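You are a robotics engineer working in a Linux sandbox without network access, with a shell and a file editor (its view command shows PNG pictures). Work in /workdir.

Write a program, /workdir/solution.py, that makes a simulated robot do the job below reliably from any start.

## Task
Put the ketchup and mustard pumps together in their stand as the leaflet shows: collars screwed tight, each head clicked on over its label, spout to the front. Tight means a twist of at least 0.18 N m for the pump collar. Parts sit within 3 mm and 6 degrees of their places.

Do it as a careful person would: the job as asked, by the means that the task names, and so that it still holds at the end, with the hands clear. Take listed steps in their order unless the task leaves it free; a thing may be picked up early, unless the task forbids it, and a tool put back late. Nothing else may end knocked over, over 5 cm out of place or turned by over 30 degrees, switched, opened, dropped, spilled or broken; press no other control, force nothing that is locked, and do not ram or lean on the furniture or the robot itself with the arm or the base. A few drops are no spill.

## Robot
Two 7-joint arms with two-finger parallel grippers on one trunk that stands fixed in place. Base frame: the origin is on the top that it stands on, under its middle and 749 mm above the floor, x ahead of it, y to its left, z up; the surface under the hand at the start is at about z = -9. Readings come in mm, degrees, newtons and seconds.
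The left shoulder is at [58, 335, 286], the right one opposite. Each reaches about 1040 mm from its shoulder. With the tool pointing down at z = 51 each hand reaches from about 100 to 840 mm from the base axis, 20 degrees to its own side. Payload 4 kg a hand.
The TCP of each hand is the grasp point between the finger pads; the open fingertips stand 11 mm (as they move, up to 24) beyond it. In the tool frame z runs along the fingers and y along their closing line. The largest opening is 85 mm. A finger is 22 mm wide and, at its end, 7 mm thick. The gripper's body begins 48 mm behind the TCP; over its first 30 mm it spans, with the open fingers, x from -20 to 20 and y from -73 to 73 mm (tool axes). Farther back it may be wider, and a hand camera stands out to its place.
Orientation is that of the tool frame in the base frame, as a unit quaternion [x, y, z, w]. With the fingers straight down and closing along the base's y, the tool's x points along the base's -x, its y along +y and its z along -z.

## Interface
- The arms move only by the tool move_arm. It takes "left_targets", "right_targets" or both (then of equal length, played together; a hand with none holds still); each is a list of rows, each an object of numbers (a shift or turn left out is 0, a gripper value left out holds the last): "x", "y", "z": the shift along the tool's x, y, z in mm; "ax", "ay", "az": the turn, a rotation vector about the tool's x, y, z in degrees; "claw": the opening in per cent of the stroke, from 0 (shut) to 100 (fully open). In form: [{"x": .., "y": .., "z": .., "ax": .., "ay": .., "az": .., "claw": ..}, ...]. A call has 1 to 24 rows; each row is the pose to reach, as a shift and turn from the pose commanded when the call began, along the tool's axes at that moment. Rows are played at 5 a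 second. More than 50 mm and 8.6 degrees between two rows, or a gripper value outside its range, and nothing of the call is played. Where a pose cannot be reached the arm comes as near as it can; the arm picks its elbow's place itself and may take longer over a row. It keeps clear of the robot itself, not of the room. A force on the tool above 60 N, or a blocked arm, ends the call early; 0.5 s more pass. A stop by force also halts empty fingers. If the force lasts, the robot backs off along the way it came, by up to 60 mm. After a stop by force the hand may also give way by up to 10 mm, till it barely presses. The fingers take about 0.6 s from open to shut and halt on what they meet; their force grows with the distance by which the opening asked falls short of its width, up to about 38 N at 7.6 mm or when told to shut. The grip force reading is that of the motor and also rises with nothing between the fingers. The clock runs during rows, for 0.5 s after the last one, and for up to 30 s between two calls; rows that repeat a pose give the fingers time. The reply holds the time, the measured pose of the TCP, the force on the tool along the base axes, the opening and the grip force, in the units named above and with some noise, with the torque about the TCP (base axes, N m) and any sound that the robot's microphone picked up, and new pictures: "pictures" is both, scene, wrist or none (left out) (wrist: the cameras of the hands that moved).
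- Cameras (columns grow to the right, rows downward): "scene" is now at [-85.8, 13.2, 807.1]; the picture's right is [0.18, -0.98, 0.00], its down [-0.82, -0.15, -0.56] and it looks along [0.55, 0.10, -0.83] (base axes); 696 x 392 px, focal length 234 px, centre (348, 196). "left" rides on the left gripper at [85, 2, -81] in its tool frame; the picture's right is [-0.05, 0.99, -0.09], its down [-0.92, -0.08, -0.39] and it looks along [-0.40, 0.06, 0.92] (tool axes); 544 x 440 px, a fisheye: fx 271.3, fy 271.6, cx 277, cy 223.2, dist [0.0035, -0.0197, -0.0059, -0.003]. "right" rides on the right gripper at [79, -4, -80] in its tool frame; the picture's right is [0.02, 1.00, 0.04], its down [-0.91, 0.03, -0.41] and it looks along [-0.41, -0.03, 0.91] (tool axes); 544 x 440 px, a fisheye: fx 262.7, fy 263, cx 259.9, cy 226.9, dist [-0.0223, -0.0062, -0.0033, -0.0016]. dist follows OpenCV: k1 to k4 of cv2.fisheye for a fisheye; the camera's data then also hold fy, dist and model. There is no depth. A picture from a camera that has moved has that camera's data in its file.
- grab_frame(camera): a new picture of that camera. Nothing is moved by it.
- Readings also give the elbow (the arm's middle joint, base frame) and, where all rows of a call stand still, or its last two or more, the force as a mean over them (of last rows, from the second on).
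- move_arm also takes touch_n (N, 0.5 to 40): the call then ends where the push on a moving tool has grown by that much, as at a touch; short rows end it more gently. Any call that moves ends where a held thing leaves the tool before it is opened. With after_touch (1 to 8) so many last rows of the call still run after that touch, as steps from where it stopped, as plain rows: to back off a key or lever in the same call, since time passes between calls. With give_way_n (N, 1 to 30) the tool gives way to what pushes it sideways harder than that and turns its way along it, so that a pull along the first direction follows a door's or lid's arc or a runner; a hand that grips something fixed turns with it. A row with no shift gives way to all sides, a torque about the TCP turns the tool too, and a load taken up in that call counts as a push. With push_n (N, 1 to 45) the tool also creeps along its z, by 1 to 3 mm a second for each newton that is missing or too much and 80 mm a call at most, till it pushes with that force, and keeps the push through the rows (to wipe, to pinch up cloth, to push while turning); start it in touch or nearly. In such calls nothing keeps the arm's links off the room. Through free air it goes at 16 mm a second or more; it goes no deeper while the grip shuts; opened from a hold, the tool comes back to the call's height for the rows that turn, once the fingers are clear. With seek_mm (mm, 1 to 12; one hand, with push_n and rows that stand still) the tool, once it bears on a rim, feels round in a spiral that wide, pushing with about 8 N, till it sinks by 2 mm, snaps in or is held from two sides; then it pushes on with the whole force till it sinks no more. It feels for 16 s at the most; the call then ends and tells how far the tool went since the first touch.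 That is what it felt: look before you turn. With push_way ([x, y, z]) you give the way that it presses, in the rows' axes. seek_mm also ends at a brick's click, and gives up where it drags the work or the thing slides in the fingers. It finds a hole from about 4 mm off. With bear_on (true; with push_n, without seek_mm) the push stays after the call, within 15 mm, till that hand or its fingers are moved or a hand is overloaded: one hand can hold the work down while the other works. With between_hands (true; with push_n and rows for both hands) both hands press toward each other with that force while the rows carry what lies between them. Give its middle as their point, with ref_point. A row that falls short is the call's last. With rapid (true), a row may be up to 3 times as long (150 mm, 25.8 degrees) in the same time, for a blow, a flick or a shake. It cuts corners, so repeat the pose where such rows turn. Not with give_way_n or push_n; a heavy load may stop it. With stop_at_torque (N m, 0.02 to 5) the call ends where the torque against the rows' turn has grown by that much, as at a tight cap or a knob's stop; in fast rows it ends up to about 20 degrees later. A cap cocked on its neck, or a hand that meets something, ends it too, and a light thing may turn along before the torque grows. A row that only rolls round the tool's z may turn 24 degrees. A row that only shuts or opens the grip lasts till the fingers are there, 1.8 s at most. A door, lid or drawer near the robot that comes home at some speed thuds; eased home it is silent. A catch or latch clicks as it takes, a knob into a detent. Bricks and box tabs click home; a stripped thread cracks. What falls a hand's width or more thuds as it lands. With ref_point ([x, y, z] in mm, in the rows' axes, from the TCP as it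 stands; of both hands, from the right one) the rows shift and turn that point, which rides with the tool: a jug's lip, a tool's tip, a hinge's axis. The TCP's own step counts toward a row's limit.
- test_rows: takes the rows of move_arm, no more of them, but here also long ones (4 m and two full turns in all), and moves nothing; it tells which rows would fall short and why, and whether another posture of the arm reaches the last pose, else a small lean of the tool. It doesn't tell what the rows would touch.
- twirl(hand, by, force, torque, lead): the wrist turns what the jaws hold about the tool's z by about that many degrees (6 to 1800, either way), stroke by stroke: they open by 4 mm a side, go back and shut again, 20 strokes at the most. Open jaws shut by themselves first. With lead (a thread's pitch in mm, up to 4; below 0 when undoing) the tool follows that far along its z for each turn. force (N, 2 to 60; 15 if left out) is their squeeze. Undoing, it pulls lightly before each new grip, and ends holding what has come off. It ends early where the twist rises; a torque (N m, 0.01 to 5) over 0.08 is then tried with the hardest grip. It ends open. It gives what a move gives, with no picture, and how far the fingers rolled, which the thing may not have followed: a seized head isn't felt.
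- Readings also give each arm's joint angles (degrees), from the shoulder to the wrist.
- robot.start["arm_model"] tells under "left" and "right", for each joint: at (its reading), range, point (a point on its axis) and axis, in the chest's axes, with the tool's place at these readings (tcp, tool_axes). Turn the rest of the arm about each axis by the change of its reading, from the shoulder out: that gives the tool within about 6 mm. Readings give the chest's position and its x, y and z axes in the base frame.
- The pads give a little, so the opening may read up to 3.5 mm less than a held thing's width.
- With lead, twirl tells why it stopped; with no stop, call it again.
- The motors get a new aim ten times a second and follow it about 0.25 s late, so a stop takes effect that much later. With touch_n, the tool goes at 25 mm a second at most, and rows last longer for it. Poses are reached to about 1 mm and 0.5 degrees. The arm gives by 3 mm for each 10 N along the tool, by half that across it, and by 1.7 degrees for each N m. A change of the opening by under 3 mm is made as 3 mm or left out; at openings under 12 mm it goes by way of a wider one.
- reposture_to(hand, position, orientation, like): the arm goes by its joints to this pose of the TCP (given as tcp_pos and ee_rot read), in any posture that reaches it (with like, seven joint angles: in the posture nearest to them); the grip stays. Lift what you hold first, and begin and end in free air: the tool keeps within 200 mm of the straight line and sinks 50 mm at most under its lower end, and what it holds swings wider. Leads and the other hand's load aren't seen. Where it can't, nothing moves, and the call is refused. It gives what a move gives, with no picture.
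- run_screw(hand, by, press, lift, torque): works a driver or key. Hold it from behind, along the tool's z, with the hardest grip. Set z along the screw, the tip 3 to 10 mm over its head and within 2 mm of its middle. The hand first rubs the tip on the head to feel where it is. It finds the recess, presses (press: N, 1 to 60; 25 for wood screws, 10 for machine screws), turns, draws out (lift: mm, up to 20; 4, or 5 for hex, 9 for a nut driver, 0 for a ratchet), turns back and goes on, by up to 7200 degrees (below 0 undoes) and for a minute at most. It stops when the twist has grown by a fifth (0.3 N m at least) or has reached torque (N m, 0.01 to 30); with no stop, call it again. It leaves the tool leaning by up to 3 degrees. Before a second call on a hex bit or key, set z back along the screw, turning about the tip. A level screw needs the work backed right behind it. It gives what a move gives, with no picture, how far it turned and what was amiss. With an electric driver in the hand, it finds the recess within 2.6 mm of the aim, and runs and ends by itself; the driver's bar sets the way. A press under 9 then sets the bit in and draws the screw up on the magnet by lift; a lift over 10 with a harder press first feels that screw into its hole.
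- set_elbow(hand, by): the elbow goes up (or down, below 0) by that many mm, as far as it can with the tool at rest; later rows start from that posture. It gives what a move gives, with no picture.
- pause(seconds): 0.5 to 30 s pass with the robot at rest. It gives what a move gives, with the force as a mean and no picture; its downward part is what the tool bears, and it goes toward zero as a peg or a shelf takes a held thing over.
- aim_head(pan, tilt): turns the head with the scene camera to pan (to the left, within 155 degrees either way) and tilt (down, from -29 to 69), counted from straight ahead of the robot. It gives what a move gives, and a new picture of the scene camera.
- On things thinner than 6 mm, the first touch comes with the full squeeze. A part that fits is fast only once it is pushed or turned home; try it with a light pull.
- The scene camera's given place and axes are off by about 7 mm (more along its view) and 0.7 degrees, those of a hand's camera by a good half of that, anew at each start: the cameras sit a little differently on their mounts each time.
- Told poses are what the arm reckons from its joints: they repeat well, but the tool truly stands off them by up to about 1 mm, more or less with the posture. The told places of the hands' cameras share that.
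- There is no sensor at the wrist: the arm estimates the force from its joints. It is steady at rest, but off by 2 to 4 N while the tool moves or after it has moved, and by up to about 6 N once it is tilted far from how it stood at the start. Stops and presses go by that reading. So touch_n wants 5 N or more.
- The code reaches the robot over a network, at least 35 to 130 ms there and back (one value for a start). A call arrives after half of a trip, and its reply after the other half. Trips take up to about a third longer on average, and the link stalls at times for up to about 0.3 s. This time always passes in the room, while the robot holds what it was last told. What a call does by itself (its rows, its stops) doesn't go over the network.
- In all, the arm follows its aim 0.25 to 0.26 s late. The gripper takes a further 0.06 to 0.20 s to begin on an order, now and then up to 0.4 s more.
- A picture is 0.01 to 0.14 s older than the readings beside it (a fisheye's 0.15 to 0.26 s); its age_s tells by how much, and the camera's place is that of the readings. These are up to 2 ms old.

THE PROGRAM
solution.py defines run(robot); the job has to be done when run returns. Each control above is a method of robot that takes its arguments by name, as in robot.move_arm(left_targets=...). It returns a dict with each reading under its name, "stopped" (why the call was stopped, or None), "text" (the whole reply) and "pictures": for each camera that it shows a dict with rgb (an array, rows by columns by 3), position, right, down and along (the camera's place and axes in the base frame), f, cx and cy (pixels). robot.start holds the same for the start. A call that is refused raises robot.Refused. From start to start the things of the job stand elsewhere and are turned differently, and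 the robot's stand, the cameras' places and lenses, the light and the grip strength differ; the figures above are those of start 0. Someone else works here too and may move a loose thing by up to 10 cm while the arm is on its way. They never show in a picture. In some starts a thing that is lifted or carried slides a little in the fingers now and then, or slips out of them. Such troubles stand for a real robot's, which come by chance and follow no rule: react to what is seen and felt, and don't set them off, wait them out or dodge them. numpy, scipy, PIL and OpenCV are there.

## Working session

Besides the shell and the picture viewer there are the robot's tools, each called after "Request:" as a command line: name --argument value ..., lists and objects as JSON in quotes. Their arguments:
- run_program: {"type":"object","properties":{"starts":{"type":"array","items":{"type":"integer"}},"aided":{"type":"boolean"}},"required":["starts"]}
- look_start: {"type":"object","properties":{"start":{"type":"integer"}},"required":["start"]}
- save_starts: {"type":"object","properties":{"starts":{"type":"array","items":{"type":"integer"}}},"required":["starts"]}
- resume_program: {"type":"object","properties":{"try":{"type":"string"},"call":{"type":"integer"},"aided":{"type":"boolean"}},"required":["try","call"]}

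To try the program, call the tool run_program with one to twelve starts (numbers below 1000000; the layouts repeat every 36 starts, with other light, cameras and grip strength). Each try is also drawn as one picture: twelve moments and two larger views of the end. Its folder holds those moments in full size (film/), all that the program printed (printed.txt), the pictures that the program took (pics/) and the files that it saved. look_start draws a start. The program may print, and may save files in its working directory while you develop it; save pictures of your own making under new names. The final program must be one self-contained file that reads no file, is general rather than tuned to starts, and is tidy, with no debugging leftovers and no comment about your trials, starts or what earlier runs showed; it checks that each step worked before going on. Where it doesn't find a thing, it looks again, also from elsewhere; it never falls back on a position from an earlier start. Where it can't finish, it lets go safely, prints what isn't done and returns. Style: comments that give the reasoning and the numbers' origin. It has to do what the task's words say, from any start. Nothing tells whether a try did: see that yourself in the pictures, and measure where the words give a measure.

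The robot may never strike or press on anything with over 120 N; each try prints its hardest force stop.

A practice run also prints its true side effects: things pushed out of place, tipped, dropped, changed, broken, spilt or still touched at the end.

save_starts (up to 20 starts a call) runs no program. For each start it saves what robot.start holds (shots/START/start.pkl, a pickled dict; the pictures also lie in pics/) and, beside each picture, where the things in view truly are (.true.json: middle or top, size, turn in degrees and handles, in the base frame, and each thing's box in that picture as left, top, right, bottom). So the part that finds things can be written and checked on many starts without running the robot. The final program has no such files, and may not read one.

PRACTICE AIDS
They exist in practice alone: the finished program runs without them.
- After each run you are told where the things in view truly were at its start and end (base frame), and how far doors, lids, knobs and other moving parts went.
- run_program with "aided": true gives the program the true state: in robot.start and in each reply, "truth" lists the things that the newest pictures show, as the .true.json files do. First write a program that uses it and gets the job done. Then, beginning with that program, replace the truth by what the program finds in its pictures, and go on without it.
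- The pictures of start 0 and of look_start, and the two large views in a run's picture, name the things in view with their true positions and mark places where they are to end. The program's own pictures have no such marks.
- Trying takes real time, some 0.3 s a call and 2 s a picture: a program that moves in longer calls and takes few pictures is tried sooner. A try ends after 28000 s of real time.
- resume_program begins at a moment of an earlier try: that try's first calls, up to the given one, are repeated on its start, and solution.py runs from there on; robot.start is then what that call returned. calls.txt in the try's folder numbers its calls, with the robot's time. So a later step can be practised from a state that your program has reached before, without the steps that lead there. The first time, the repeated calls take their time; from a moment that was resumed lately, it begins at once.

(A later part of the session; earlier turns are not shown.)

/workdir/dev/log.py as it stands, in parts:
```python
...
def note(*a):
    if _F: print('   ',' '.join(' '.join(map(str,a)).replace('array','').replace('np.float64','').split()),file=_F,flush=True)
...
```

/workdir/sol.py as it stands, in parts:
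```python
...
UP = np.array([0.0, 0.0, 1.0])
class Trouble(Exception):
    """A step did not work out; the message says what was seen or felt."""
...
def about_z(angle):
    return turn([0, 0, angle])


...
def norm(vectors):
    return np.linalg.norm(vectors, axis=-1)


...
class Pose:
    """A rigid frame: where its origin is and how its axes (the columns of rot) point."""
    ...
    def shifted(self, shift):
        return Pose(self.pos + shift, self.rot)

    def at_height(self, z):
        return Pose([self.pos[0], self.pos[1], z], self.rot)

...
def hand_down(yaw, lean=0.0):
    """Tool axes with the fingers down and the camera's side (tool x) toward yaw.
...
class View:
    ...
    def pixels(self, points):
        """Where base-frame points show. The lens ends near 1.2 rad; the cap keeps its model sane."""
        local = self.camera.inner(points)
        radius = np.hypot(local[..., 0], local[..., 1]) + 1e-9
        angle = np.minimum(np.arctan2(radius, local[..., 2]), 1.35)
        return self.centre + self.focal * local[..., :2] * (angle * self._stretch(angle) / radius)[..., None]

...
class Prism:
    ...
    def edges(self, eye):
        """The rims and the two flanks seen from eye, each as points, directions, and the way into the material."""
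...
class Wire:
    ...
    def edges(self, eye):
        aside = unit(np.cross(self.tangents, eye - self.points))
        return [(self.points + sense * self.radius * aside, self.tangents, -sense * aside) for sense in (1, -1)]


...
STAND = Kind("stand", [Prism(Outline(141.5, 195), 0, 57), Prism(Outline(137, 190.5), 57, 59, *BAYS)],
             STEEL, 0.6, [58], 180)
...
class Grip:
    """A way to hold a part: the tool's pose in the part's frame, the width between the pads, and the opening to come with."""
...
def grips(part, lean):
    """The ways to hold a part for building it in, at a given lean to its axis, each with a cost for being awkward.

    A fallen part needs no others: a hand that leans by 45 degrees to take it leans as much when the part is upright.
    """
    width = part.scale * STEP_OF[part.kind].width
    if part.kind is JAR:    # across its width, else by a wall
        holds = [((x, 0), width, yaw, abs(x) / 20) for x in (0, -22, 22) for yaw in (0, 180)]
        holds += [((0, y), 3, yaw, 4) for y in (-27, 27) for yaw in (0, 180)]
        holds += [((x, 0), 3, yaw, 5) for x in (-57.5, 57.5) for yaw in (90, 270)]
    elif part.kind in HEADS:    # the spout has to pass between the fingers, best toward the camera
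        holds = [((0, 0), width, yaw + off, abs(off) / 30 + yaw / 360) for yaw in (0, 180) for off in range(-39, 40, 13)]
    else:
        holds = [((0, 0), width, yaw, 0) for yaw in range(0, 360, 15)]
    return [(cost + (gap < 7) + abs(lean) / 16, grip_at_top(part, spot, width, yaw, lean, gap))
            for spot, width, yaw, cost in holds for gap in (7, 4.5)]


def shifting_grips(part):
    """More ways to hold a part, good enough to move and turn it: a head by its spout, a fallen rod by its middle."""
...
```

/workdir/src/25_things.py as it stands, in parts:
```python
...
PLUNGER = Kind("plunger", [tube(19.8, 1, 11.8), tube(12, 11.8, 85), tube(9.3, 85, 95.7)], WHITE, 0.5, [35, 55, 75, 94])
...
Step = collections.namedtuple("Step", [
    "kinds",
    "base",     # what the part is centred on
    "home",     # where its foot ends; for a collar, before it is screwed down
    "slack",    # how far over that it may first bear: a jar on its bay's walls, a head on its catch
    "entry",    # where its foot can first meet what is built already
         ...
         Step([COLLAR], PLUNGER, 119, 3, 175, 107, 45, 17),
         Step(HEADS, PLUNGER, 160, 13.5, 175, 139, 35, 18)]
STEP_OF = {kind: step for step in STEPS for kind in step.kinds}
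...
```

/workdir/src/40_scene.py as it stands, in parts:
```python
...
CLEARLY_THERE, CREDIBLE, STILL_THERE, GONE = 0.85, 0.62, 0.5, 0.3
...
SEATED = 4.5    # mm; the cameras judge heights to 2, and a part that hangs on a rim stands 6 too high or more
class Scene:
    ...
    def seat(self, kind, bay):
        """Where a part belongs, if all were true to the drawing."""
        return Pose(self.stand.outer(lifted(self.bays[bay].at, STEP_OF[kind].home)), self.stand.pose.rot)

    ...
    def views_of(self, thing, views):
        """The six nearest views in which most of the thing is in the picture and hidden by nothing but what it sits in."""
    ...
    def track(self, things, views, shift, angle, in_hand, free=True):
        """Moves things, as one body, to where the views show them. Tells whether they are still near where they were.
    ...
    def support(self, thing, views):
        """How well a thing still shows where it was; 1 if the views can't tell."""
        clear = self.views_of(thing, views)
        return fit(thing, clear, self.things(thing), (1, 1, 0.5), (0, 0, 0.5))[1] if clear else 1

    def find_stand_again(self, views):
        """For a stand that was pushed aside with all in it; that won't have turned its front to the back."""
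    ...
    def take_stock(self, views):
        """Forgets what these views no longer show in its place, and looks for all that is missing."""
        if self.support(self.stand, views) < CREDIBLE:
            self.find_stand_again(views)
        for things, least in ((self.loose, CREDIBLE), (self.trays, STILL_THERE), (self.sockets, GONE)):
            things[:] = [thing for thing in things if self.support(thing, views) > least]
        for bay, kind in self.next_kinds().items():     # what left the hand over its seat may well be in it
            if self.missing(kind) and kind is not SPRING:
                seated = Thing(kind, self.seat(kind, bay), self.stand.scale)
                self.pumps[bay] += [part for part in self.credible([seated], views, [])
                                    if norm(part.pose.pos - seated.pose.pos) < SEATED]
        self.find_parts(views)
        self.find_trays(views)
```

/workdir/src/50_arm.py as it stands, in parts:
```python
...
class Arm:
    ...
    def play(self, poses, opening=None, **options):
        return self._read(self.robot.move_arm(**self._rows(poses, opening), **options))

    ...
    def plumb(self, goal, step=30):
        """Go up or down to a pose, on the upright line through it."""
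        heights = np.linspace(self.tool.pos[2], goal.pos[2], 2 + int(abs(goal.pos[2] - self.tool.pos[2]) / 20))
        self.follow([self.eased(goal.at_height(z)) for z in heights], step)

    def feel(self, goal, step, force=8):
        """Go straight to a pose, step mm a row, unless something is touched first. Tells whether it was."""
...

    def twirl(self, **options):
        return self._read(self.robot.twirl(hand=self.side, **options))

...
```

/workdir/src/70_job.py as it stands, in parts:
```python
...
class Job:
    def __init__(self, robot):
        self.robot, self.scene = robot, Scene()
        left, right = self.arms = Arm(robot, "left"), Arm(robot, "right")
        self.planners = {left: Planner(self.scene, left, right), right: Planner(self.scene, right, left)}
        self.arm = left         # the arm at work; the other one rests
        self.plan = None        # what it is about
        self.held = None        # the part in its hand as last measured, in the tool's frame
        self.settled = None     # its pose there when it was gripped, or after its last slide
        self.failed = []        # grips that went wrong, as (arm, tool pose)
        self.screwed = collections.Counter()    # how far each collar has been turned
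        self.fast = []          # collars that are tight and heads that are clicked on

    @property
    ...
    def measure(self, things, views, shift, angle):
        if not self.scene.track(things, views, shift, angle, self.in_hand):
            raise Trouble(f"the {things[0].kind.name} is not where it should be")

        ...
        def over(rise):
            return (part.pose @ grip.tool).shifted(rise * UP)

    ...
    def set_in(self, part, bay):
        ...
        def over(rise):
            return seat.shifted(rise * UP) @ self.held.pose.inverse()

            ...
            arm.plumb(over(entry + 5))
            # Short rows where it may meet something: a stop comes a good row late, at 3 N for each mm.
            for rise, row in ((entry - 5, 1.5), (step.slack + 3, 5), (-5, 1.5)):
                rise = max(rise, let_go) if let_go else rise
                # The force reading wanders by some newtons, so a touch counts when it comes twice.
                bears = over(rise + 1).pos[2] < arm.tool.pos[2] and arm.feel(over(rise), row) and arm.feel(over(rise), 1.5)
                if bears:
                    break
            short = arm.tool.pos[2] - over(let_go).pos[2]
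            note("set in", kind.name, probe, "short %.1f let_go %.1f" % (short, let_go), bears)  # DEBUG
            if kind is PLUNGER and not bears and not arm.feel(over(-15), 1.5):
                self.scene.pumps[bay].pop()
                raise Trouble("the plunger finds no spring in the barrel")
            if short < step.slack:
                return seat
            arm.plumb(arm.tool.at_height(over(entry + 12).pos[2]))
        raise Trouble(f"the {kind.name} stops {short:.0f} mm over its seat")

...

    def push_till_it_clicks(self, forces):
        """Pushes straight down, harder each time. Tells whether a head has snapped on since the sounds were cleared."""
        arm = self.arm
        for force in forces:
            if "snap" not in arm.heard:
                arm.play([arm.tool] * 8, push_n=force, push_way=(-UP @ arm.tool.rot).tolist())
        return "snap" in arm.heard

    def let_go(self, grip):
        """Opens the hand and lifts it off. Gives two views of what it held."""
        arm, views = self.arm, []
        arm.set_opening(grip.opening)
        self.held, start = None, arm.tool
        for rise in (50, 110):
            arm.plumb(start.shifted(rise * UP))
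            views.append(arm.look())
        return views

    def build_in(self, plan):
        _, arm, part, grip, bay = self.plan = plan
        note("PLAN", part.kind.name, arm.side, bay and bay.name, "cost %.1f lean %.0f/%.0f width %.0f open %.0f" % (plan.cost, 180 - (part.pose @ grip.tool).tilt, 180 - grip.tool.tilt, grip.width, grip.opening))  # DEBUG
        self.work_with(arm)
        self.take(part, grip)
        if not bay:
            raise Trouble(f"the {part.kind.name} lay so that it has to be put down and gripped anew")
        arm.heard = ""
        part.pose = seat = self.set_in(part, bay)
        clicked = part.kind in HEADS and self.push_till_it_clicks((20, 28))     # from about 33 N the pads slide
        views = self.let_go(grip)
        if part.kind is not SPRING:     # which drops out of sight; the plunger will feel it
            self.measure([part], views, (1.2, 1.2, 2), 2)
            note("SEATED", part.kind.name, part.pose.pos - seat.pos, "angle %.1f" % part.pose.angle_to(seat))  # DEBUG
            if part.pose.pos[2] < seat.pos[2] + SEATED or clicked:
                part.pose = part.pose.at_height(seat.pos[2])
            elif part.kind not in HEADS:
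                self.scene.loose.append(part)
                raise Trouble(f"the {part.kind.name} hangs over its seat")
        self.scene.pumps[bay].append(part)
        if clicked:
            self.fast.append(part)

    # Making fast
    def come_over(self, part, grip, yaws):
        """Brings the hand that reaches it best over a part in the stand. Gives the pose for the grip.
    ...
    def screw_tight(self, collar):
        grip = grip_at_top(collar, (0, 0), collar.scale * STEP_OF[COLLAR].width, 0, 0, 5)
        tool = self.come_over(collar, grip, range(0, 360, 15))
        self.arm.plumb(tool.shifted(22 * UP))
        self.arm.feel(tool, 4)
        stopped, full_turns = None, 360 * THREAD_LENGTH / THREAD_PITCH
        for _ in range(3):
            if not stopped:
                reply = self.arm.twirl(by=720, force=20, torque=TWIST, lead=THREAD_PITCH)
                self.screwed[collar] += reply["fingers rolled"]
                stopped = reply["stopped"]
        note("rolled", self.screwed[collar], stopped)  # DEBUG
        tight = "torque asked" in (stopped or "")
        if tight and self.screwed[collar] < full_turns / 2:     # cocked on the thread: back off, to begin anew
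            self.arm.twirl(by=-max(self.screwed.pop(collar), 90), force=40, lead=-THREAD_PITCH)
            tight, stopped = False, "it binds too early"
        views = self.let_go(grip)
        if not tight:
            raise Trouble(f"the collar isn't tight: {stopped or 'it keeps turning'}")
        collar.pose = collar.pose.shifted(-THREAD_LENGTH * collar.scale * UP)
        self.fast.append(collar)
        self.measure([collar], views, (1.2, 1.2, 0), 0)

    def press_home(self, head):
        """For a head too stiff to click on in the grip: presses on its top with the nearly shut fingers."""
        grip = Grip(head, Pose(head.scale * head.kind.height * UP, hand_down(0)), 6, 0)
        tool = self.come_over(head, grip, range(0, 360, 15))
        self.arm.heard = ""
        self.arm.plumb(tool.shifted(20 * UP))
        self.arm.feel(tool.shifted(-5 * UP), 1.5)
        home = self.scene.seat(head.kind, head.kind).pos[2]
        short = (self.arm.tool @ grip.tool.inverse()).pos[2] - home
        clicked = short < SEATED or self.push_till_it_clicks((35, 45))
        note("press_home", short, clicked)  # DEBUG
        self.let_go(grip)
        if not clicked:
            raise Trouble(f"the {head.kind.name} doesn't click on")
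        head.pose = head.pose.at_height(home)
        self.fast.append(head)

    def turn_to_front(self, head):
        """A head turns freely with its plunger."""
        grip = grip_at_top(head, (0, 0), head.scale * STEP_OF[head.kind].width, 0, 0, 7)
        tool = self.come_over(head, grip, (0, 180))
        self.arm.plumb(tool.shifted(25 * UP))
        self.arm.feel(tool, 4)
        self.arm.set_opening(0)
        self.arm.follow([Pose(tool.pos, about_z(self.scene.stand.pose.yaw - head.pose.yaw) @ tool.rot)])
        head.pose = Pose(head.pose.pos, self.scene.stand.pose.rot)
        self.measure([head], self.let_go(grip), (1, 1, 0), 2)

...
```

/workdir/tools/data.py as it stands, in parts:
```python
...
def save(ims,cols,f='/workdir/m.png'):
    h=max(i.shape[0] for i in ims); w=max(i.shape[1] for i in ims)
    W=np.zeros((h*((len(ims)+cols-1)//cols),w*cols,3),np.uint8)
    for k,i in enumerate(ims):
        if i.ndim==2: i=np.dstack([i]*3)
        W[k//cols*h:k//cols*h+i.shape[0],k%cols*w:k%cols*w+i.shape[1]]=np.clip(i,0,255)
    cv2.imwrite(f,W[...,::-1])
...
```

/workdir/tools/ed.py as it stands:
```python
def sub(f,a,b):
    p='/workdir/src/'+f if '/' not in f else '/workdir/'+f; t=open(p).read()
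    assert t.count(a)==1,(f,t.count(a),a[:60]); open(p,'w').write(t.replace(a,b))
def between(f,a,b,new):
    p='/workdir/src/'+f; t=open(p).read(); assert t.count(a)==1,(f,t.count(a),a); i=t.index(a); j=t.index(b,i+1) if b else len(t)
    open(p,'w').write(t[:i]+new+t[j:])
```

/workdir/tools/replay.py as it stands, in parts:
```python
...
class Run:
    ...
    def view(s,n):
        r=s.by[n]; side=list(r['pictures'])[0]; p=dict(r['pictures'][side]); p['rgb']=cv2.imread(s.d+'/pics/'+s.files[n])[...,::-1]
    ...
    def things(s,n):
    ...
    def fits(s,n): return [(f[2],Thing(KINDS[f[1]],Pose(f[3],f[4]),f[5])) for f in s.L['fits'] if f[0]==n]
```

Request:
resume_program --try "runs/016_start0" --call 591 --aided true

```text
start 0: the program ran to its end; ended at 906 s after 20 calls; force stops 0; side effects: none; picture: runs/017_start0/film.png
truly, at the start (base frame, mm): sauce jar middle [663.0, -295.0, 44.0], turned -62.0 degrees; pump lid middle [625.0, -213.0, 8.0], turned 126.0 degrees; pump barrel middle [576.0, -136.0, 51.0], turned 50.0 degrees; pump spring middle [668.0, -69.0, 20.0], turned 55.0 degrees; pump plunger middle [711.0, -176.0, 43.0], turned 6.0 degrees; sauce jar middle [197.0, 253.0, 44.0], turned -59.0 degrees; pump lid middle [254.0, 167.0, 8.0], turned -146.0 degrees; pump barrel middle [352.0, 208.0, 55.0], turned 151.0 degrees; pump spring middle [370.0, 97.0, 20.0], turned -87.0 degrees; pump plunger middle [317.0, 261.0, 43.0], turned 44.0 degrees; pump collar middle [782.0, -188.0, 8.0], turned 124.0 degrees; ketchup pump head middle [782.0, -240.0, 13.0], turned 118.0 degrees; pump collar middle [349.0, 294.0, 8.0], turned -40.0 degrees; mustard pump head middle [302.0, 331.0, 13.0], turned 124.0 degrees;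 sauce pump leaflet middle [435.0, -430.0, 123.0], turned 116.0 degrees; mustard pump tray middle [284.0, 239.0, 5.0], turned 124.0 degrees
truly, at the end (base frame, mm): sauce jar middle [453.0, 12.0, 47.0], turned -47.0 degrees; pump lid middle [520.0, -61.0, 102.0], turned 134.0 degrees; pump barrel middle [520.0, -60.0, 67.0], turned 63.0 degrees; pump spring middle [453.0, 11.0, 41.0], turned 59.0 degrees; pump plunger middle [520.0, -60.0, 119.0], turned 19.0 degrees; sauce jar middle [520.0, -61.0, 47.0], turned -47.0 degrees; pump lid middle [454.0, 12.0, 102.0], turned 133.0 degrees; pump barrel middle [453.0, 12.0, 67.0], turned 134.0 degrees; pump spring middle [520.0, -60.0, 41.0], turned -33.0 degrees; pump plunger middle [454.0, 12.0, 119.0], turned 28.0 degrees; pump collar middle [454.0, 12.0, 117.0], turned 6.0 degrees; ketchup pump head middle [782.0, -240.0, 12.0], turned 118.0 degrees; pump collar middle [520.0, -61.0, 117.0], turned 83.0 degrees; mustard pump head middle [483.0, 39.0, 170.0], turned 133.0 degrees; sauce pump stand middle [486.0, -24.0, 20.0], turned 133.0 degrees; mustard pump tray middle [284.0, 239.0, 5.0], turned 124.0 degrees
begin [452.6, 10.4, 314.3] [-0.3, -0.3, -1.1] None None [([454.0, 12.0, 119.0], 2, [70.0, 167.0]), ([481.0, 38.0, 177.0], 3, [161.0, 193.0])]
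touch [452.9, 13.0, 213.7] [0.4, -0.1, 0.1] None None [([454.0, 12.0, 119.0], 1, [70.0, 167.0]), ([481.0, 38.0, 176.0], 1, [161.0, 191.0])]
15 [454.3, 13.3, 212.9] [-2.1, -2.4, 16.1] None None [([454.0, 12.0, 119.0], 2, [70.0, 167.0]), ([482.0, 39.0, 175.0], 0, [161.0, 189.0])]
22 [454.4, 13.6, 212.8] [-2.4, -2.3, 21.0] None None [([454.0, 13.0, 118.0], 2, [70.0, 167.0]), ([482.0, 39.0, 175.0], 0, [161.0, 189.0])]
28 [454.5, 13.8, 212.6] [-3.6, -2.8, 27.5] None None [([454.0, 13.0, 118.0], 2, [70.0, 167.0]), ([482.0, 39.0, 175.0], 0, [161.0, 189.0])]
34 [454.4, 14.2, 208.0] [-1.7, -3.5, 28.3] snap None [([454.0, 13.0, 118.0], 2, [70.0, 167.0]), ([482.0, 39.0, 170.0], 0, [156.0, 184.0])]
40 [454.8, 14.4, 207.6] [-4.4, -6.0, 41.1] None None [([454.0, 13.0, 118.0], 2, [70.0, 167.0]), ([483.0, 40.0, 170.0], 0, [156.0, 184.0])]
45 [455.1, 14.5, 207.7] [-5.1, -6.7, 44.4] None None [([455.0, 13.0, 118.0], 3, [70.0, 167.0]), ([483.0, 40.0, 170.0], 0, [156.0, 184.0])]
still [455.1, 14.5, 207.7] [-5.1, -6.5, 44.4] None None [([455.0, 13.0, 118.0], 3, [70.0, 167.0]), ([483.0, 40.0, 170.0], 0, [156.0, 184.0])]
up3 [455.1, 14.2, 207.7] [-4.4, -5.2, 39.8] None None [([455.0, 13.0, 118.0], 2, [70.0, 167.0]), ([483.0, 40.0, 170.0], 0, [156.0, 184.0])]
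up3 [455.0, 14.3, 207.8] [-2.9, -4.5, 34.9] None None [([455.0, 13.0, 118.0], 2, [70.0, 167.0]), ([483.0, 40.0, 170.0], 0, [156.0, 184.0])]
up3 [454.8, 14.3, 207.8] [-2.5, -4.2, 31.8] None None [([455.0, 13.0, 118.0], 2, [70.0, 167.0]), ([483.0, 40.0, 170.0], 0, [156.0, 184.0])]
up3 [454.6, 14.2, 207.9] [-1.2, -3.1, 26.8] None None [([454.0, 13.0, 118.0], 2, [70.0, 167.0]), ([483.0, 39.0, 170.0], 0, [156.0, 184.0])]
up40 [453.0, 12.7, 229.8] [-0.8, -1.6, 0.5] None None [([454.0, 12.0, 119.0], 2, [70.0, 168.0]), ([483.0, 39.0, 170.0], 1, [155.0, 185.0])]
up40 [453.2, 12.9, 270.4] [1.2, 1.0, -0.1] None None [([454.0, 12.0, 119.0], 2, [70.0, 168.0]), ([483.0, 39.0, 170.0], 1, [155.0, 185.0])]
```

Request:
resume_program --try "runs/016_start5" --call 636 --aided true

```text
start 5: the program ran to its end; ended at 962 s after 20 calls; force stops 0; side effects: none; picture: runs/018_start5/film.png
truly, at the start (base frame, mm): sauce jar middle [682.0, -306.0, 50.0], turned 118.0 degrees; pump lid middle [593.0, -238.0, 13.0], turned -52.0 degrees; pump barrel middle [482.0, -236.0, 57.0], turned 37.0 degrees; pump spring middle [314.0, 172.0, 30.0], turned -64.0 degrees; pump plunger middle [692.0, -225.0, 49.0], turned -96.0 degrees; sauce jar middle [204.0, 138.0, 50.0], turned -24.0 degrees; pump lid middle [275.0, 69.0, 13.0], turned -46.0 degrees; pump barrel middle [179.0, 314.0, 57.0], turned -152.0 degrees; pump spring middle [75.0, 145.0, 26.0], turned 18.0 degrees; pump plunger middle [785.0, -187.0, 49.0], turned 92.0 degrees; pump collar middle [751.0, -158.0, 13.0], turned 112.0 degrees; ketchup pump head middle [849.0, -280.0, 10.0], turned -4.0 degrees; pump collar middle [363.0, 194.0, 13.0], turned -61.0 degrees; mustard pump head middle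 [289.0, 240.0, 18.0], turned 132.0 degrees; sauce pump stand middle [416.0, -77.0, 26.0], turned 139.0 degrees; sauce pump leaflet middle [380.0, -459.0, 125.0], turned 150.0 degrees
truly, at the end (base frame, mm): sauce jar middle [454.0, -110.0, 53.0], turned 139.0 degrees; pump lid middle [454.0, -109.0, 109.0], turned -41.0 degrees; pump barrel middle [454.0, -110.0, 73.0], turned 55.0 degrees; pump spring middle [454.0, -109.0, 47.0], turned -46.0 degrees; pump plunger middle [380.0, -43.0, 126.0], turned -71.0 degrees; sauce jar middle [379.0, -44.0, 53.0], turned -40.0 degrees; pump lid middle [379.0, -44.0, 109.0], turned -40.0 degrees; pump barrel middle [379.0, -44.0, 73.0], turned 138.0 degrees; pump spring middle [378.0, -46.0, 47.0], turned -46.0 degrees; pump plunger middle [455.0, -109.0, 126.0], turned 114.0 degrees; pump collar middle [454.0, -109.0, 124.0], turned -121.0 degrees; ketchup pump head middle [480.0, -80.0, 178.0], turned 139.0 degrees; pump collar middle [379.0, -44.0, 124.0], turned 33.0 degrees; mustard pump head middle [405.0, -14.0, 178.0], turned 139.0 degrees; sauce pump stand middle [416.0, -77.0, 26.0], turned 139.0 degrees; ketchup pump tray middle [675.0, -234.0, 11.0], turned 140.0 degrees
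begin [451.3, -119.7, 308.6] [-3.5, 0.1, -3.4] None None [([453.0, -110.0, 126.0], 0, [77.0, 175.0]), ([478.0, -82.0, 181.0], 3, [164.0, 198.0])]
touch [452.9, -110.3, 217.1] [-1.9, -2.0, 0.1] None None [([453.0, -110.0, 126.0], 0, [77.0, 175.0]), ([477.0, -81.0, 179.0], 1, [164.0, 194.0])]
15 [454.8, -109.5, 216.6] [-3.2, -2.6, 14.5] None None [([454.0, -110.0, 126.0], 1, [77.0, 175.0]), ([479.0, -81.0, 179.0], 0, [164.0, 193.0])]
22 [454.7, -109.2, 216.4] [-3.6, -3.2, 21.5] None None [([454.0, -109.0, 125.0], 1, [76.0, 174.0]), ([479.0, -80.0, 178.0], 0, [164.0, 193.0])]
28 [455.0, -109.1, 216.2] [-4.9, -3.5, 28.9] None None [([454.0, -109.0, 125.0], 1, [76.0, 174.0]), ([479.0, -80.0, 178.0], 0, [164.0, 192.0])]
34 [455.7, -109.2, 216.1] [-5.8, -4.1, 32.9] None None [([455.0, -109.0, 125.0], 1, [76.0, 174.0]), ([480.0, -80.0, 178.0], 0, [164.0, 192.0])]
40 [455.6, -108.9, 216.0] [-5.7, -4.4, 40.2] None None [([455.0, -109.0, 125.0], 1, [76.0, 174.0]), ([480.0, -80.0, 178.0], 0, [164.0, 192.0])]
45 [455.8, -108.4, 215.9] [-6.9, -5.3, 45.8] None None [([455.0, -109.0, 125.0], 1, [76.0, 174.0]), ([480.0, -80.0, 178.0], 0, [163.0, 192.0])]
still [455.9, -108.4, 215.9] [-6.9, -5.2, 45.8] None None [([455.0, -109.0, 125.0], 1, [76.0, 174.0]), ([480.0, -80.0, 178.0], 0, [163.0, 192.0])]
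up3 [455.9, -108.5, 215.9] [-6.1, -4.7, 40.6] None None [([455.0, -109.0, 125.0], 1, [76.0, 174.0]), ([480.0, -80.0, 178.0], 0, [164.0, 192.0])]
up3 [455.7, -108.6, 216.0] [-5.0, -4.1, 35.0] None None [([455.0, -109.0, 125.0], 1, [76.0, 174.0]), ([480.0, -80.0, 178.0], 0, [164.0, 192.0])]
up3 [455.5, -108.8, 216.1] [-4.0, -3.2, 29.6] None None [([455.0, -109.0, 125.0], 1, [76.0, 174.0]), ([480.0, -80.0, 178.0], 0, [164.0, 192.0])]
up3 [455.5, -109.2, 216.4] [-3.7, -2.6, 24.1] None None [([455.0, -109.0, 125.0], 1, [76.0, 174.0]), ([480.0, -80.0, 178.0], 0, [164.0, 192.0])]
up40 [453.4, -110.5, 243.2] [-2.7, -2.0, -0.1] None None [([455.0, -109.0, 126.0], 1, [77.0, 175.0]), ([480.0, -80.0, 178.0], 1, [164.0, 193.0])]
up40 [453.9, -110.6, 283.6] [-1.1, -0.5, -1.2] None None [([455.0, -109.0, 126.0], 1, [77.0, 175.0]), ([480.0, -80.0, 178.0], 1, [164.0, 193.0])]
```

```bash
cd /workdir; grep -h "stand x" runs/016_start9/log.txt | awk '{printf "%s:%s ",$2,$3}' | fold -w 200; echo; for s in 0 1 5 7 8; do grep -h "stand x" runs/016_start$s/log.txt | awk '{printf "%s ",$3}'; echo; done; grep -n -m1 -B12 SETBACK runs/016_start9/log.txt | cut -c1-200; cat tools/replay.py
```

```text
x1:0.86 x1:1.00 x2:0.91 x2:0.97 x3:1.04 x3:0.99 x4:1.04 x4:1.04 x5:1.10 x5:1.14 x6:1.19 x6:1.20 x7:1.20 x7:1.18 x8:1.11 x8:1.17 x9:1.16 x9:1.21 x10:1.20 x10:1.22 x11:1.20 x11:1.24 x12:1.02 x12:1.00 x1
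3:0.90 x13:0.95 x14:0.86 x14:0.84 x14:0.75 x14:0.72 x14:0.57 x14:0.50 x14:0.44 x14:0.45 x14:0.45 x14:0.46 x14:0.47 x14:0.47 x14:0.48 
0.92 0.98 0.84 0.83 0.91 0.87 0.96 0.89 1.01 1.01 1.00 1.08 0.93 0.90 1.06 1.04 1.12 1.13 1.15 1.11 1.06 1.04 0.98 1.04 0.96 0.95 0.89 0.87 
0.94 1.07 0.88 0.97 1.04 0.97 1.16 1.06 1.20 1.21 1.01 0.99 1.02 0.97 1.24 1.21 1.22 1.20 1.16 1.14 1.17 1.14 1.11 1.07 1.00 1.00 0.81 0.80 
0.89 1.00 0.91 0.93 1.00 0.89 0.91 0.79 1.06 1.05 1.06 1.06 0.81 0.82 0.99 0.98 1.20 1.18 1.08 1.07 1.10 1.11 0.92 0.92 0.94 0.94 0.78 0.66 
0.89 0.98 0.91 0.96 1.06 1.00 0.96 0.81 0.95 0.98 1.17 1.16 1.18 1.18 1.22 1.17 1.15 1.16 1.04 1.07 1.13 1.10 1.04 0.99 0.96 0.90 0.85 0.81 
0.80 0.91 0.98 0.86 1.02 0.89 1.07 0.94 1.13 1.13 1.16 1.17 1.02 0.99 1.18 1.18 1.16 1.17 1.15 1.14 1.11 1.13 1.16 1.12 1.03 1.05 0.97 0.97 
673-    stand x14 0.57 moved [4.6 2.2 0. ] err [6.2 2.8 0.8] yaw -0.0 tilt 0.0/0
674-    jar x6 0.45 moved [ 0.1 -1.1 0. ] err [ 7.6 -3.2 -0.9] yaw 0.3 tilt 0.0/0
675-    plunger x1 0.22 moved [ 0. -0.2 0. ] err [ 8.3 -2.3 -0.5] yaw 0.0 tilt 0.0/0
676-644 974.5 l move 13  [504.0, 220.3, 198.6] w 33.7 F [0.3, -0.1, -0.7] 
677-645 977.0 l move 9 {'touch_n': 8} [503.8, 221.1, 193.5] w 33.7 F [-0.7, 0.4, 6.5] 
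678-646 978.4 l move 13 {'touch_n': 8} [503.6, 220.6, 193.5] w 33.7 F [0.3, 1.3, -0.2] {'stopped': 'row 4 (left hand): F changed by as much as was asked; the commanded po', 'stopped in row 4 (left han
679-647 980.0 l move 13 {'touch_n': 8} [503.7, 220.9, 193.6] w 33.7 F [-0.6, 0.4, -2.0] {'stopped': 'row 5 (left hand): F changed by as much as was asked; the commanded po', 'stopped in row 5 (left ha
680-    set in mustard head (1.6, 0) short 14.1 let_go 0.0 True
681-649 981.3 l move 3  [503.4, 221.3, 205.4] w 33.7 F [0.1, 0.2, -2.7] 
682-650 982.1 l move 1 {'pictures': 'wrist'} [503.4, 221.2, 205.1] w 33.7 F [0.2, 0.3, -2.6] 
683-    mustard head held 0.89/0.92 foot moved [-0.7 -0.4 0.6] err [-1. 0.3 -0.2] yaw -0.4 tilt 0.5/1
684-    stand x14 0.50 moved [-0.1 -1.8 0. ] err [6.1 1.1 0.8] yaw 0.6 tilt 0.0/0
685:    SETBACK the stand is not where it should be
from data import *
import os,re
class Run:
    def __init__(s,d):
        s.d='/workdir/runs/'+d; s.L=pickle.load(open(s.d+'/log.pkl','rb'))
        s.pics=[(n,k,r) for n,name,k,r in s.L['calls'] if r.get('pictures')]
        fs=sorted([f for f in os.listdir(s.d+'/pics') if f.endswith('.png') and not f.startswith('000')],key=lambda f:int(f.split('_')[0]))
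        s.files=dict(zip([p[0] for p in s.pics],fs[-len(s.pics):])); s.by={n:r for n,name,k,r in s.L['calls']}
        s.sc=next(f[5] for f in s.L['fits']) if s.L.get('fits') else 1; s.ns=[p[0] for p in s.pics]
    def view(s,n):
        r=s.by[n]; side=list(r['pictures'])[0]; p=dict(r['pictures'][side]); p['rgb']=cv2.imread(s.d+'/pics/'+s.files[n])[...,::-1]
        v=View(side,p,Pose(r[side+'_tcp_pos'],Rotation.from_quat(r[side+'_ee_rot']).as_matrix()),r[side+'_width'])
        a=s.L['arms'][side]; v.camera=v.told@Pose(a[0],a[1]); v.white=a[2]; return v
    def things(s,n):
        return [Thing(KINDS[kindof(k['name'])],tpose(k,s.sc),s.sc) for k in s.by[n]['truth'] if 'centre' in k and kindof(k['name']) in KINDS]
    def fits(s,n): return [(f[2],Thing(KINDS[f[1]],Pose(f[3],f[4]),f[5])) for f in s.L['fits'] if f[0]==n]
```

```bash
cd /workdir && awk '/PLAN mustard head/{c++} c==1' runs/016_start9/log.txt | grep -v "touch_n\|move [2-9]" | head -34 | cut -c1-150; cd tools; python3 - <<'E'
from replay import *
R=Run('016_start9'); ns=[n for n in R.ns if 610<n<652]; print(ns)
ims=[]
for n in ns[-6:-2]:
    v=R.view(n); im=v.rgb.copy(); T=R.things(n)
    for t in T:
        if t.kind is STAND:
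            for x in v.pixels(t.edges(v.camera.pos,[o for o in T if o is not t])[0]): cv2.circle(im,tuple(np.rint(x).astype(int)),0,(0,255,0),-1)
    for l,t in R.fits(n):
        if t.kind is STAND:
            for x in v.pixels(t.edges(v.camera.pos,[o for o in T if o.kind is not STAND])[0]): cv2.circle(im,tuple(np.rint(x).astype(int)),0,(255,0,255),-1)
    ims.append(im)
save(ims,2)
E
```

```text
    PLAN mustard head left mustard head cost 0.5 lean 5/0 width 33 open 47
602 922.6 l move 1 {'pictures': 'wrist'} [559.6, 504.2, 169.0] w 47.2 F [-0.2, 0.9, -0.8] 
    mustard head x1 1.15 moved [-1.3 0.4 0. ] err [-0.9 -0.4 -0.7] yaw -0.6 tilt 4.3/4
    mustard head x1 1.15 moved [-0. 0. 0.] err [-0.9 -0.4 -0.6] yaw -0.6 tilt 4.2/4
605 925.3 l move 1 {'pictures': 'wrist'} [559.2, 504.0, 70.6] w 47.2 F [1.2, 1.3, -1.3] 
    mustard head x1 1.05 moved [0.2 0.1 0. ] err [-0.7 -0.3 -0.5] yaw -0.6 tilt 4.0/4
    mustard head x1 1.10 moved [-0.2 -0. -0.2] err [-0.8 -0.4 -0.6] yaw -0.6 tilt 3.9/4
615 937.6 l move 12  [493.3, 222.6, 251.4] w 33.7 F [0.6, 0.5, -2.5] 
616 938.4 l move 1 {'pictures': 'wrist'} [493.5, 223.0, 251.2] w 33.7 F [1.0, 0.4, -2.3] 
    mustard head held 0.87/0.92 foot moved [-0.7 -0.3 1.1] err [-0.9 -0.7 -0.5] yaw 0.1 tilt 0.5/0
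    stand x14 0.86 moved [-0.2 0.1 0. ] err [-0.8 0.3 0.8] yaw 0.2 tilt 0.0/0
    jar x6 1.12 moved [-1.2 0. 0. ] err [ 0. -0.3 -0.9] yaw 0.5 tilt 0.0/0
    plunger x1 0.49 moved [-0.1 -0.2 0. ] err [ 1.1 -0.5 -0.5] yaw 0.0 tilt 0.0/0
619 941.3 l move 1 {'pictures': 'wrist'} [495.6, 222.2, 206.2] w 33.7 F [1.1, -0.1, -1.6] 
    mustard head held 0.89/0.95 foot moved [-0.5 -0.4 0.6] err [-0.7 -0.2 -0.2] yaw 0.1 tilt 0.3/1
    stand x14 0.84 moved [0.4 0.2 0. ] err [-0.5 0.4 0.8] yaw 0.2 tilt 0.0/0
    jar x6 1.18 moved [0.3 0.1 0. ] err [ 0.8 -0.1 -0.9] yaw 0.6 tilt 0.0/0
    plunger x1 0.49 moved [-0. -0.3 0. ] err [ 1.8 -0.4 -0.5] yaw 0.0 tilt 0.0/0
    set in mustard head (0, 0) short 13.7 let_go 0.0 True
626 950.0 l move 1 {'pictures': 'wrist'} [495.8, 222.2, 206.5] w 33.7 F [0.1, 0.2, -2.4] 
    mustard head held 0.90/0.95 foot moved [-0.3 -0.3 0.8] err [-1.5 -0.5 -0.3] yaw 0.0 tilt 0.2/1
    stand x14 0.75 moved [ 0.4 -0. 0. ] err [-0.1 0.4 0.8] yaw 0.1 tilt 0.0/0
    jar x6 0.72 moved [1.3 0.3 0. ] err [ 2.4 -0.2 -0.9] yaw 0.1 tilt 0.0/0
    plunger x1 0.26 moved [ 0. -0.1 0. ] err [ 2.2 -0.6 -0.5] yaw 0.0 tilt 0.0/0
    set in mustard head (0, 0) short 13.7 let_go 0.0 True
634 960.1 l move 1 {'pictures': 'wrist'} [496.4, 222.0, 206.0] w 33.7 F [0.3, -0.7, -2.6] 
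    mustard head held 0.91/0.97 foot moved [-0.3 -0.3 0.6] err [-0.9 -0.6 -0.7] yaw 0.1 tilt 0.4/1
    stand x14 0.72 moved [1.7 0.2 0. ] err [1.6 0.7 0.8] yaw 0.1 tilt 0.0/0
    jar x6 0.66 moved [ 0.1 -0.5 0. ] err [ 2.9 -1.7 -0.9] yaw 0.5 tilt 0.0/0
    plunger x1 0.17 moved [-0. 0.1 0. ] err [ 3.8 -1.2 -0.5] yaw 0.0 tilt 0.0/0
    set in mustard head (-1.6, 0) short 14.0 let_go 0.0 True
642 970.6 l move 1 {'pictures': 'wrist'} [495.6, 221.7, 205.6] w 33.7 F [-0.4, 0.1, -2.1] 
    mustard head held 0.90/0.97 foot moved [-0.3 -0. 0.5] err [-0.5 -0.1 0.2] yaw 0.2 tilt 0.2/1
    stand x14 0.57 moved [4.6 2.2 0. ] err [6.2 2.8 0.8] yaw -0.0 tilt 0.0/0
[616, 619, 626, 634, 642, 650]
```

View /workdir/m.png

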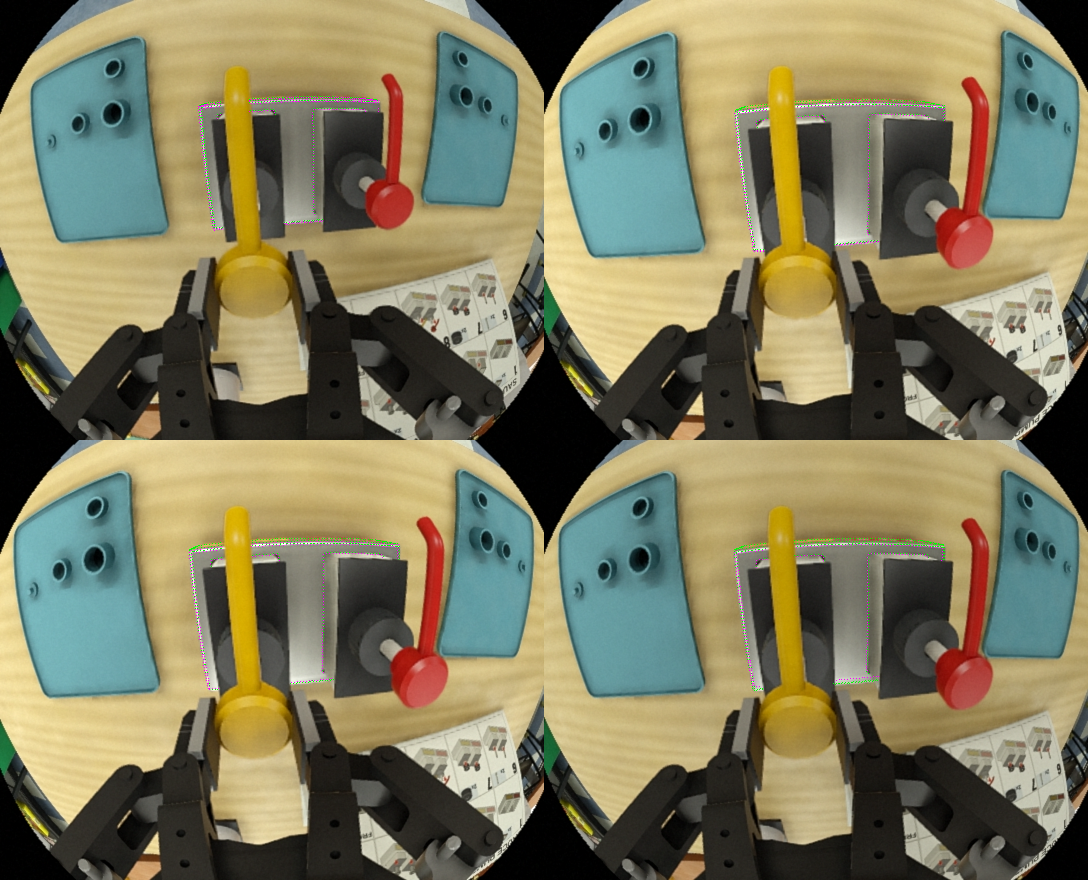

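```bash
cd /workdir && cat > tools/stat.py <<'E'
import sys,glob,re,numpy as np,collections
np.set_printoptions(precision=1,suppress=True,linewidth=200)
sh=collections.defaultdict(list); se=collections.defaultdict(list); odd=[]; sup=collections.defaultdict(list)
for d in sorted(sum([glob.glob(f'/workdir/runs/{a}*') for a in sys.argv[1:]],[])):
    cur=[]; tag=d.split('/')[-1].replace('_start','/'); plan=''; prev=''
    for l in list(open(d+'/log.txt'))+['    PLAN']:
        l=l.strip()
        if l.startswith('PLAN'):
            if len(cur)>1: odd.append(f'{tag} {plan[5:]} {cur}')
            cur=[]; plan=l
        if m:=re.match(r'set in (?:\w+ )?(\w+) \(.*\) short (\S+)',l): cur.append(float(m[2])); sh[m[1]].append(float(m[2]))
        if m:=re.match(r'SEATED (?:\w+ )?(\w+) \[(.*)\]',l): se[m[1]].append(list(map(float,m[2].split())))
        if m:=re.match(r'(?:\w+ )?(\w+) held (\S+)/(\S+) ',l):
            if float(m[3])>float(m[2])+.12: odd.append(f'{tag} {l}')
        if l.startswith(('neighbour','PUT','press_home')) and '-v' in sys.argv: odd.append(f'{tag} {l}')
        if l.startswith('rolled'): sh['rolled'].append(float(l.split()[1]))
for k in sh: print(k,len(sh[k]),np.percentile(sh[k],[0,10,50,90,100]),'seated',*(np.percentile(se[k],[0,100],axis=0) if se[k] else ''))
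print(*odd[:40],sep='\n')
E
python3 tools/stat.py 016 -v | cut -c1-190
```

```text
jar 12 [0.3 0.4 0.9 1.8 2. ] seated [-0.6 -0.2  0.5] [0.7 0.5 1.3]
lid 12 [-0.9  0.1  0.6  1.1  1.6] seated [-0.6 -0.6 -0.9] [1.3 0.3 1.1]
barrel 12 [-0.2 -0.2 -0.1  0.6  0.8] seated [-0.6 -1.3  0.6] [1.  0.5 2.9]
spring 12 [-1.2 -0.7 -0.5  0.1  0.5] seated
plunger 12 [-0.3 -0.1  0.6  1.1  1.2] seated [-1.5 -0.6 -0.1] [0.6 0.5 1.3]
collar 12 [-0.6 -0.4  0.1  1.4  2.2] seated [-0.5 -0.4 -0.6] [1.3 0.7 1.8]
rolled 12 [ 871.   888.9 1023.5 1202.1 1226. ] seated
head 15 [10.  10.1 11.  13.9 14.1] seated [-0.1 -1.   4.4] [0.8 2.2 8.6]
016/1 neighbour mustard head 0.56
016/7 spring held 1.19/1.32 foot moved [-1.2 -0.3 2.8] err [-1.4 0.6 -0.7] yaw 0.0 tilt 0.7/0
016/7 press_home 8.637791294442053 True
016/7 press_home 4.0378922227518785 True
016/9 PUT ASIDE mustard head [619.2 35.9 6.8] tilt 0 lean 0
016/9 mustard head left mustard head cost 0.5 lean 5/0 width 33 open 47 [13.7, 13.7, 14.0, 14.1]
016/9 PUT ASIDE mustard head [619.2 35.9 6.8] tilt 0 lean 0
016/9 PUT ASIDE mustard head [619.2 35.9 6.8] tilt 0 lean 0
016/9 PUT ASIDE mustard head [619.2 35.9 6.8] tilt 0 lean 0
016/9 PUT ASIDE mustard head [619.2 35.9 6.8] tilt 0 lean 0
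016/9 PUT ASIDE mustard head [619.2 35.9 6.8] tilt 0 lean 0
016/9 PUT ASIDE mustard head [619.2 35.9 6.8] tilt 0 lean 0
016/9 PUT ASIDE mustard head [619.2 35.9 6.8] tilt 0 lean 1
```

```bash
cd /workdir/tools && python3 - <<'E'
from ed import *
sub('25_things.py','Step(HEADS, PLUNGER, 160, 13.5, 175, 139, 35, 18)','Step(HEADS, PLUNGER, 165, 7.5, 175, 139, 35, 18)')
sub('50_arm.py','''    def twirl(self''','''    def press(self, forces):
        """From touch, presses straight down, harder each time, till something snaps. Gives the height reached.

        Under load the arm gives outward, by 3 mm at 45 N, so each push aims anew at where it began.
        """
        start, snaps = self.tool, self.heard.count("snap")

        def push(force):
            self.play([start.at_height(self.tool.pos[2])] * 6, push_n=force, push_way=(-UP @ self.tool.rot).tolist())

        for force in forces:
            if self.heard.count("snap") == snaps:
                push(force)
        lowest = self.tool.pos[2]
        push(4)     # a push stays after its call, and would throw the next rows off
        return lowest

    def twirl(self''')
f='70_job.py'
between(f,'    def push_till_it_clicks','    def let_go','')
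sub(f,'''            short = arm.tool.pos[2] - over(let_go).pos[2]
''','''            # A head is a tight fit and may stick early; lifted then, it would take the whole pump along.
            short = (arm.press([16]) if kind in HEADS else arm.tool.pos[2]) - over(let_go).pos[2]
''')
sub(f,'''        clicked = part.kind in HEADS and self.push_till_it_clicks((20, 28))     # from about 33 N the pads slide
''','')
sub(f,'''            if part.pose.pos[2] < seat.pos[2] + SEATED or clicked:
                part.pose = part.pose.at_height(seat.pos[2])
            elif part.kind not in HEADS:
                self.scene.loose.append(part)
                raise Trouble(f"the {part.kind.name} hangs over its seat")
        self.scene.pumps[bay].append(part)
        if clicked:
            self.fast.append(part)
''','''        if part.kind in HEADS:
            self.clicked[part.kind] = "snap" in arm.heard
        elif part.pose.pos[2] < seat.pos[2] + SEATED:
            part.pose = part.pose.at_height(seat.pos[2])
        else:
            self.scene.loose.append(part)
            raise Trouble(f"the {part.kind.name} hangs over its seat")
        self.scene.pumps[bay].append(part)
''')
sub(f,'''        self.fast = []          # collars that are tight and heads that are clicked on
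''','''        self.clicked = {}       # whether each head has been heard to snap on
        self.fast = []          # collars that are tight and heads that are pressed home
''')
between(f,'    def press_home','    def turn_to_front','''    def press_home(self, head):
        """Presses on a head's top with the flat fingertips. That levels it, and unlike the pads they can't slide."""
        grip = Grip(head, Pose(head.scale * head.kind.height * UP, hand_down(0)), 12, 0)
        tool = self.come_over(head, grip, (0, 30, -30, 180, 150, -150))
        arm, home = self.arm, self.scene.seat(head.kind, head.kind).pos[2]
        arm.heard = ""
        arm.plumb(tool.shifted(15 * UP))
        arm.feel(tool.shifted(-10 * UP), 1.5)
        short = arm.press([20] if self.clicked.get(head.kind) else [20, 28, 36, 45]) - grip.tool.pos[2] - home
        self.clicked[head.kind] = self.clicked.get(head.kind) or "snap" in arm.heard
        note("press_home", "%.1f" % short, self.clicked[head.kind], arm.heard)  # DEBUG
        views = self.let_go(grip)
        # The catch takes with a jump of 5 mm, so a head that is low enough is on even if it went unheard.
        if short > (SEATED if self.clicked[head.kind] else 2):
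            raise Trouble(f"the {head.kind.name} stays {short:.0f} mm short of clicking on")
        head.pose = Pose(head.pose.pos, about_z(head.pose.yaw)).at_height(home)
        self.fast.append(head)
        self.measure([head], views, (1.2, 1.2, 0.5), 1.5)

''')
sub(f,'''        self.measure([collar], views, (1.2, 1.2, 0), 0)
''','''        # The last chance to see the plunger's tip well: a held head will hide it.
        pump = next(pump for pump in self.scene.pumps.values() if collar in pump)
        self.measure(pump, views, (1, 1, 0), 1)
        for part in pump[-2:]:
            self.scene.track([part], views, (0.7, 0.7, 0), 0, [], free=False)
''')
f='40_scene.py'
sub(f,'''        if self.support(self.stand, views) < CREDIBLE:
            self.find_stand_again(views)
''','''        for bay, pump in self.pumps.items():    # measuring begins anew from the drawing, lest errors add up
            for part in pump:
                part.pose = Pose(self.seat(part.kind, bay).pos, part.pose.rot).at_height(part.pose.pos[2])
        clear = self.views_of(self.stand, views)
        if clear and not self.track([self.stand, *self.built], clear, (3, 3, 0), 2, []):
            self.find_stand_again(views)
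''')
sub(f,'''                                    if norm(part.pose.pos - seated.pose.pos) < SEATED]''','''                                    if norm(part.pose.pos - seated.pose.pos) < SEATED + 5 * (kind in HEADS)]''')
E
cd /workdir && tools/build.sh dev/log.py
```

```text
(no output)
```

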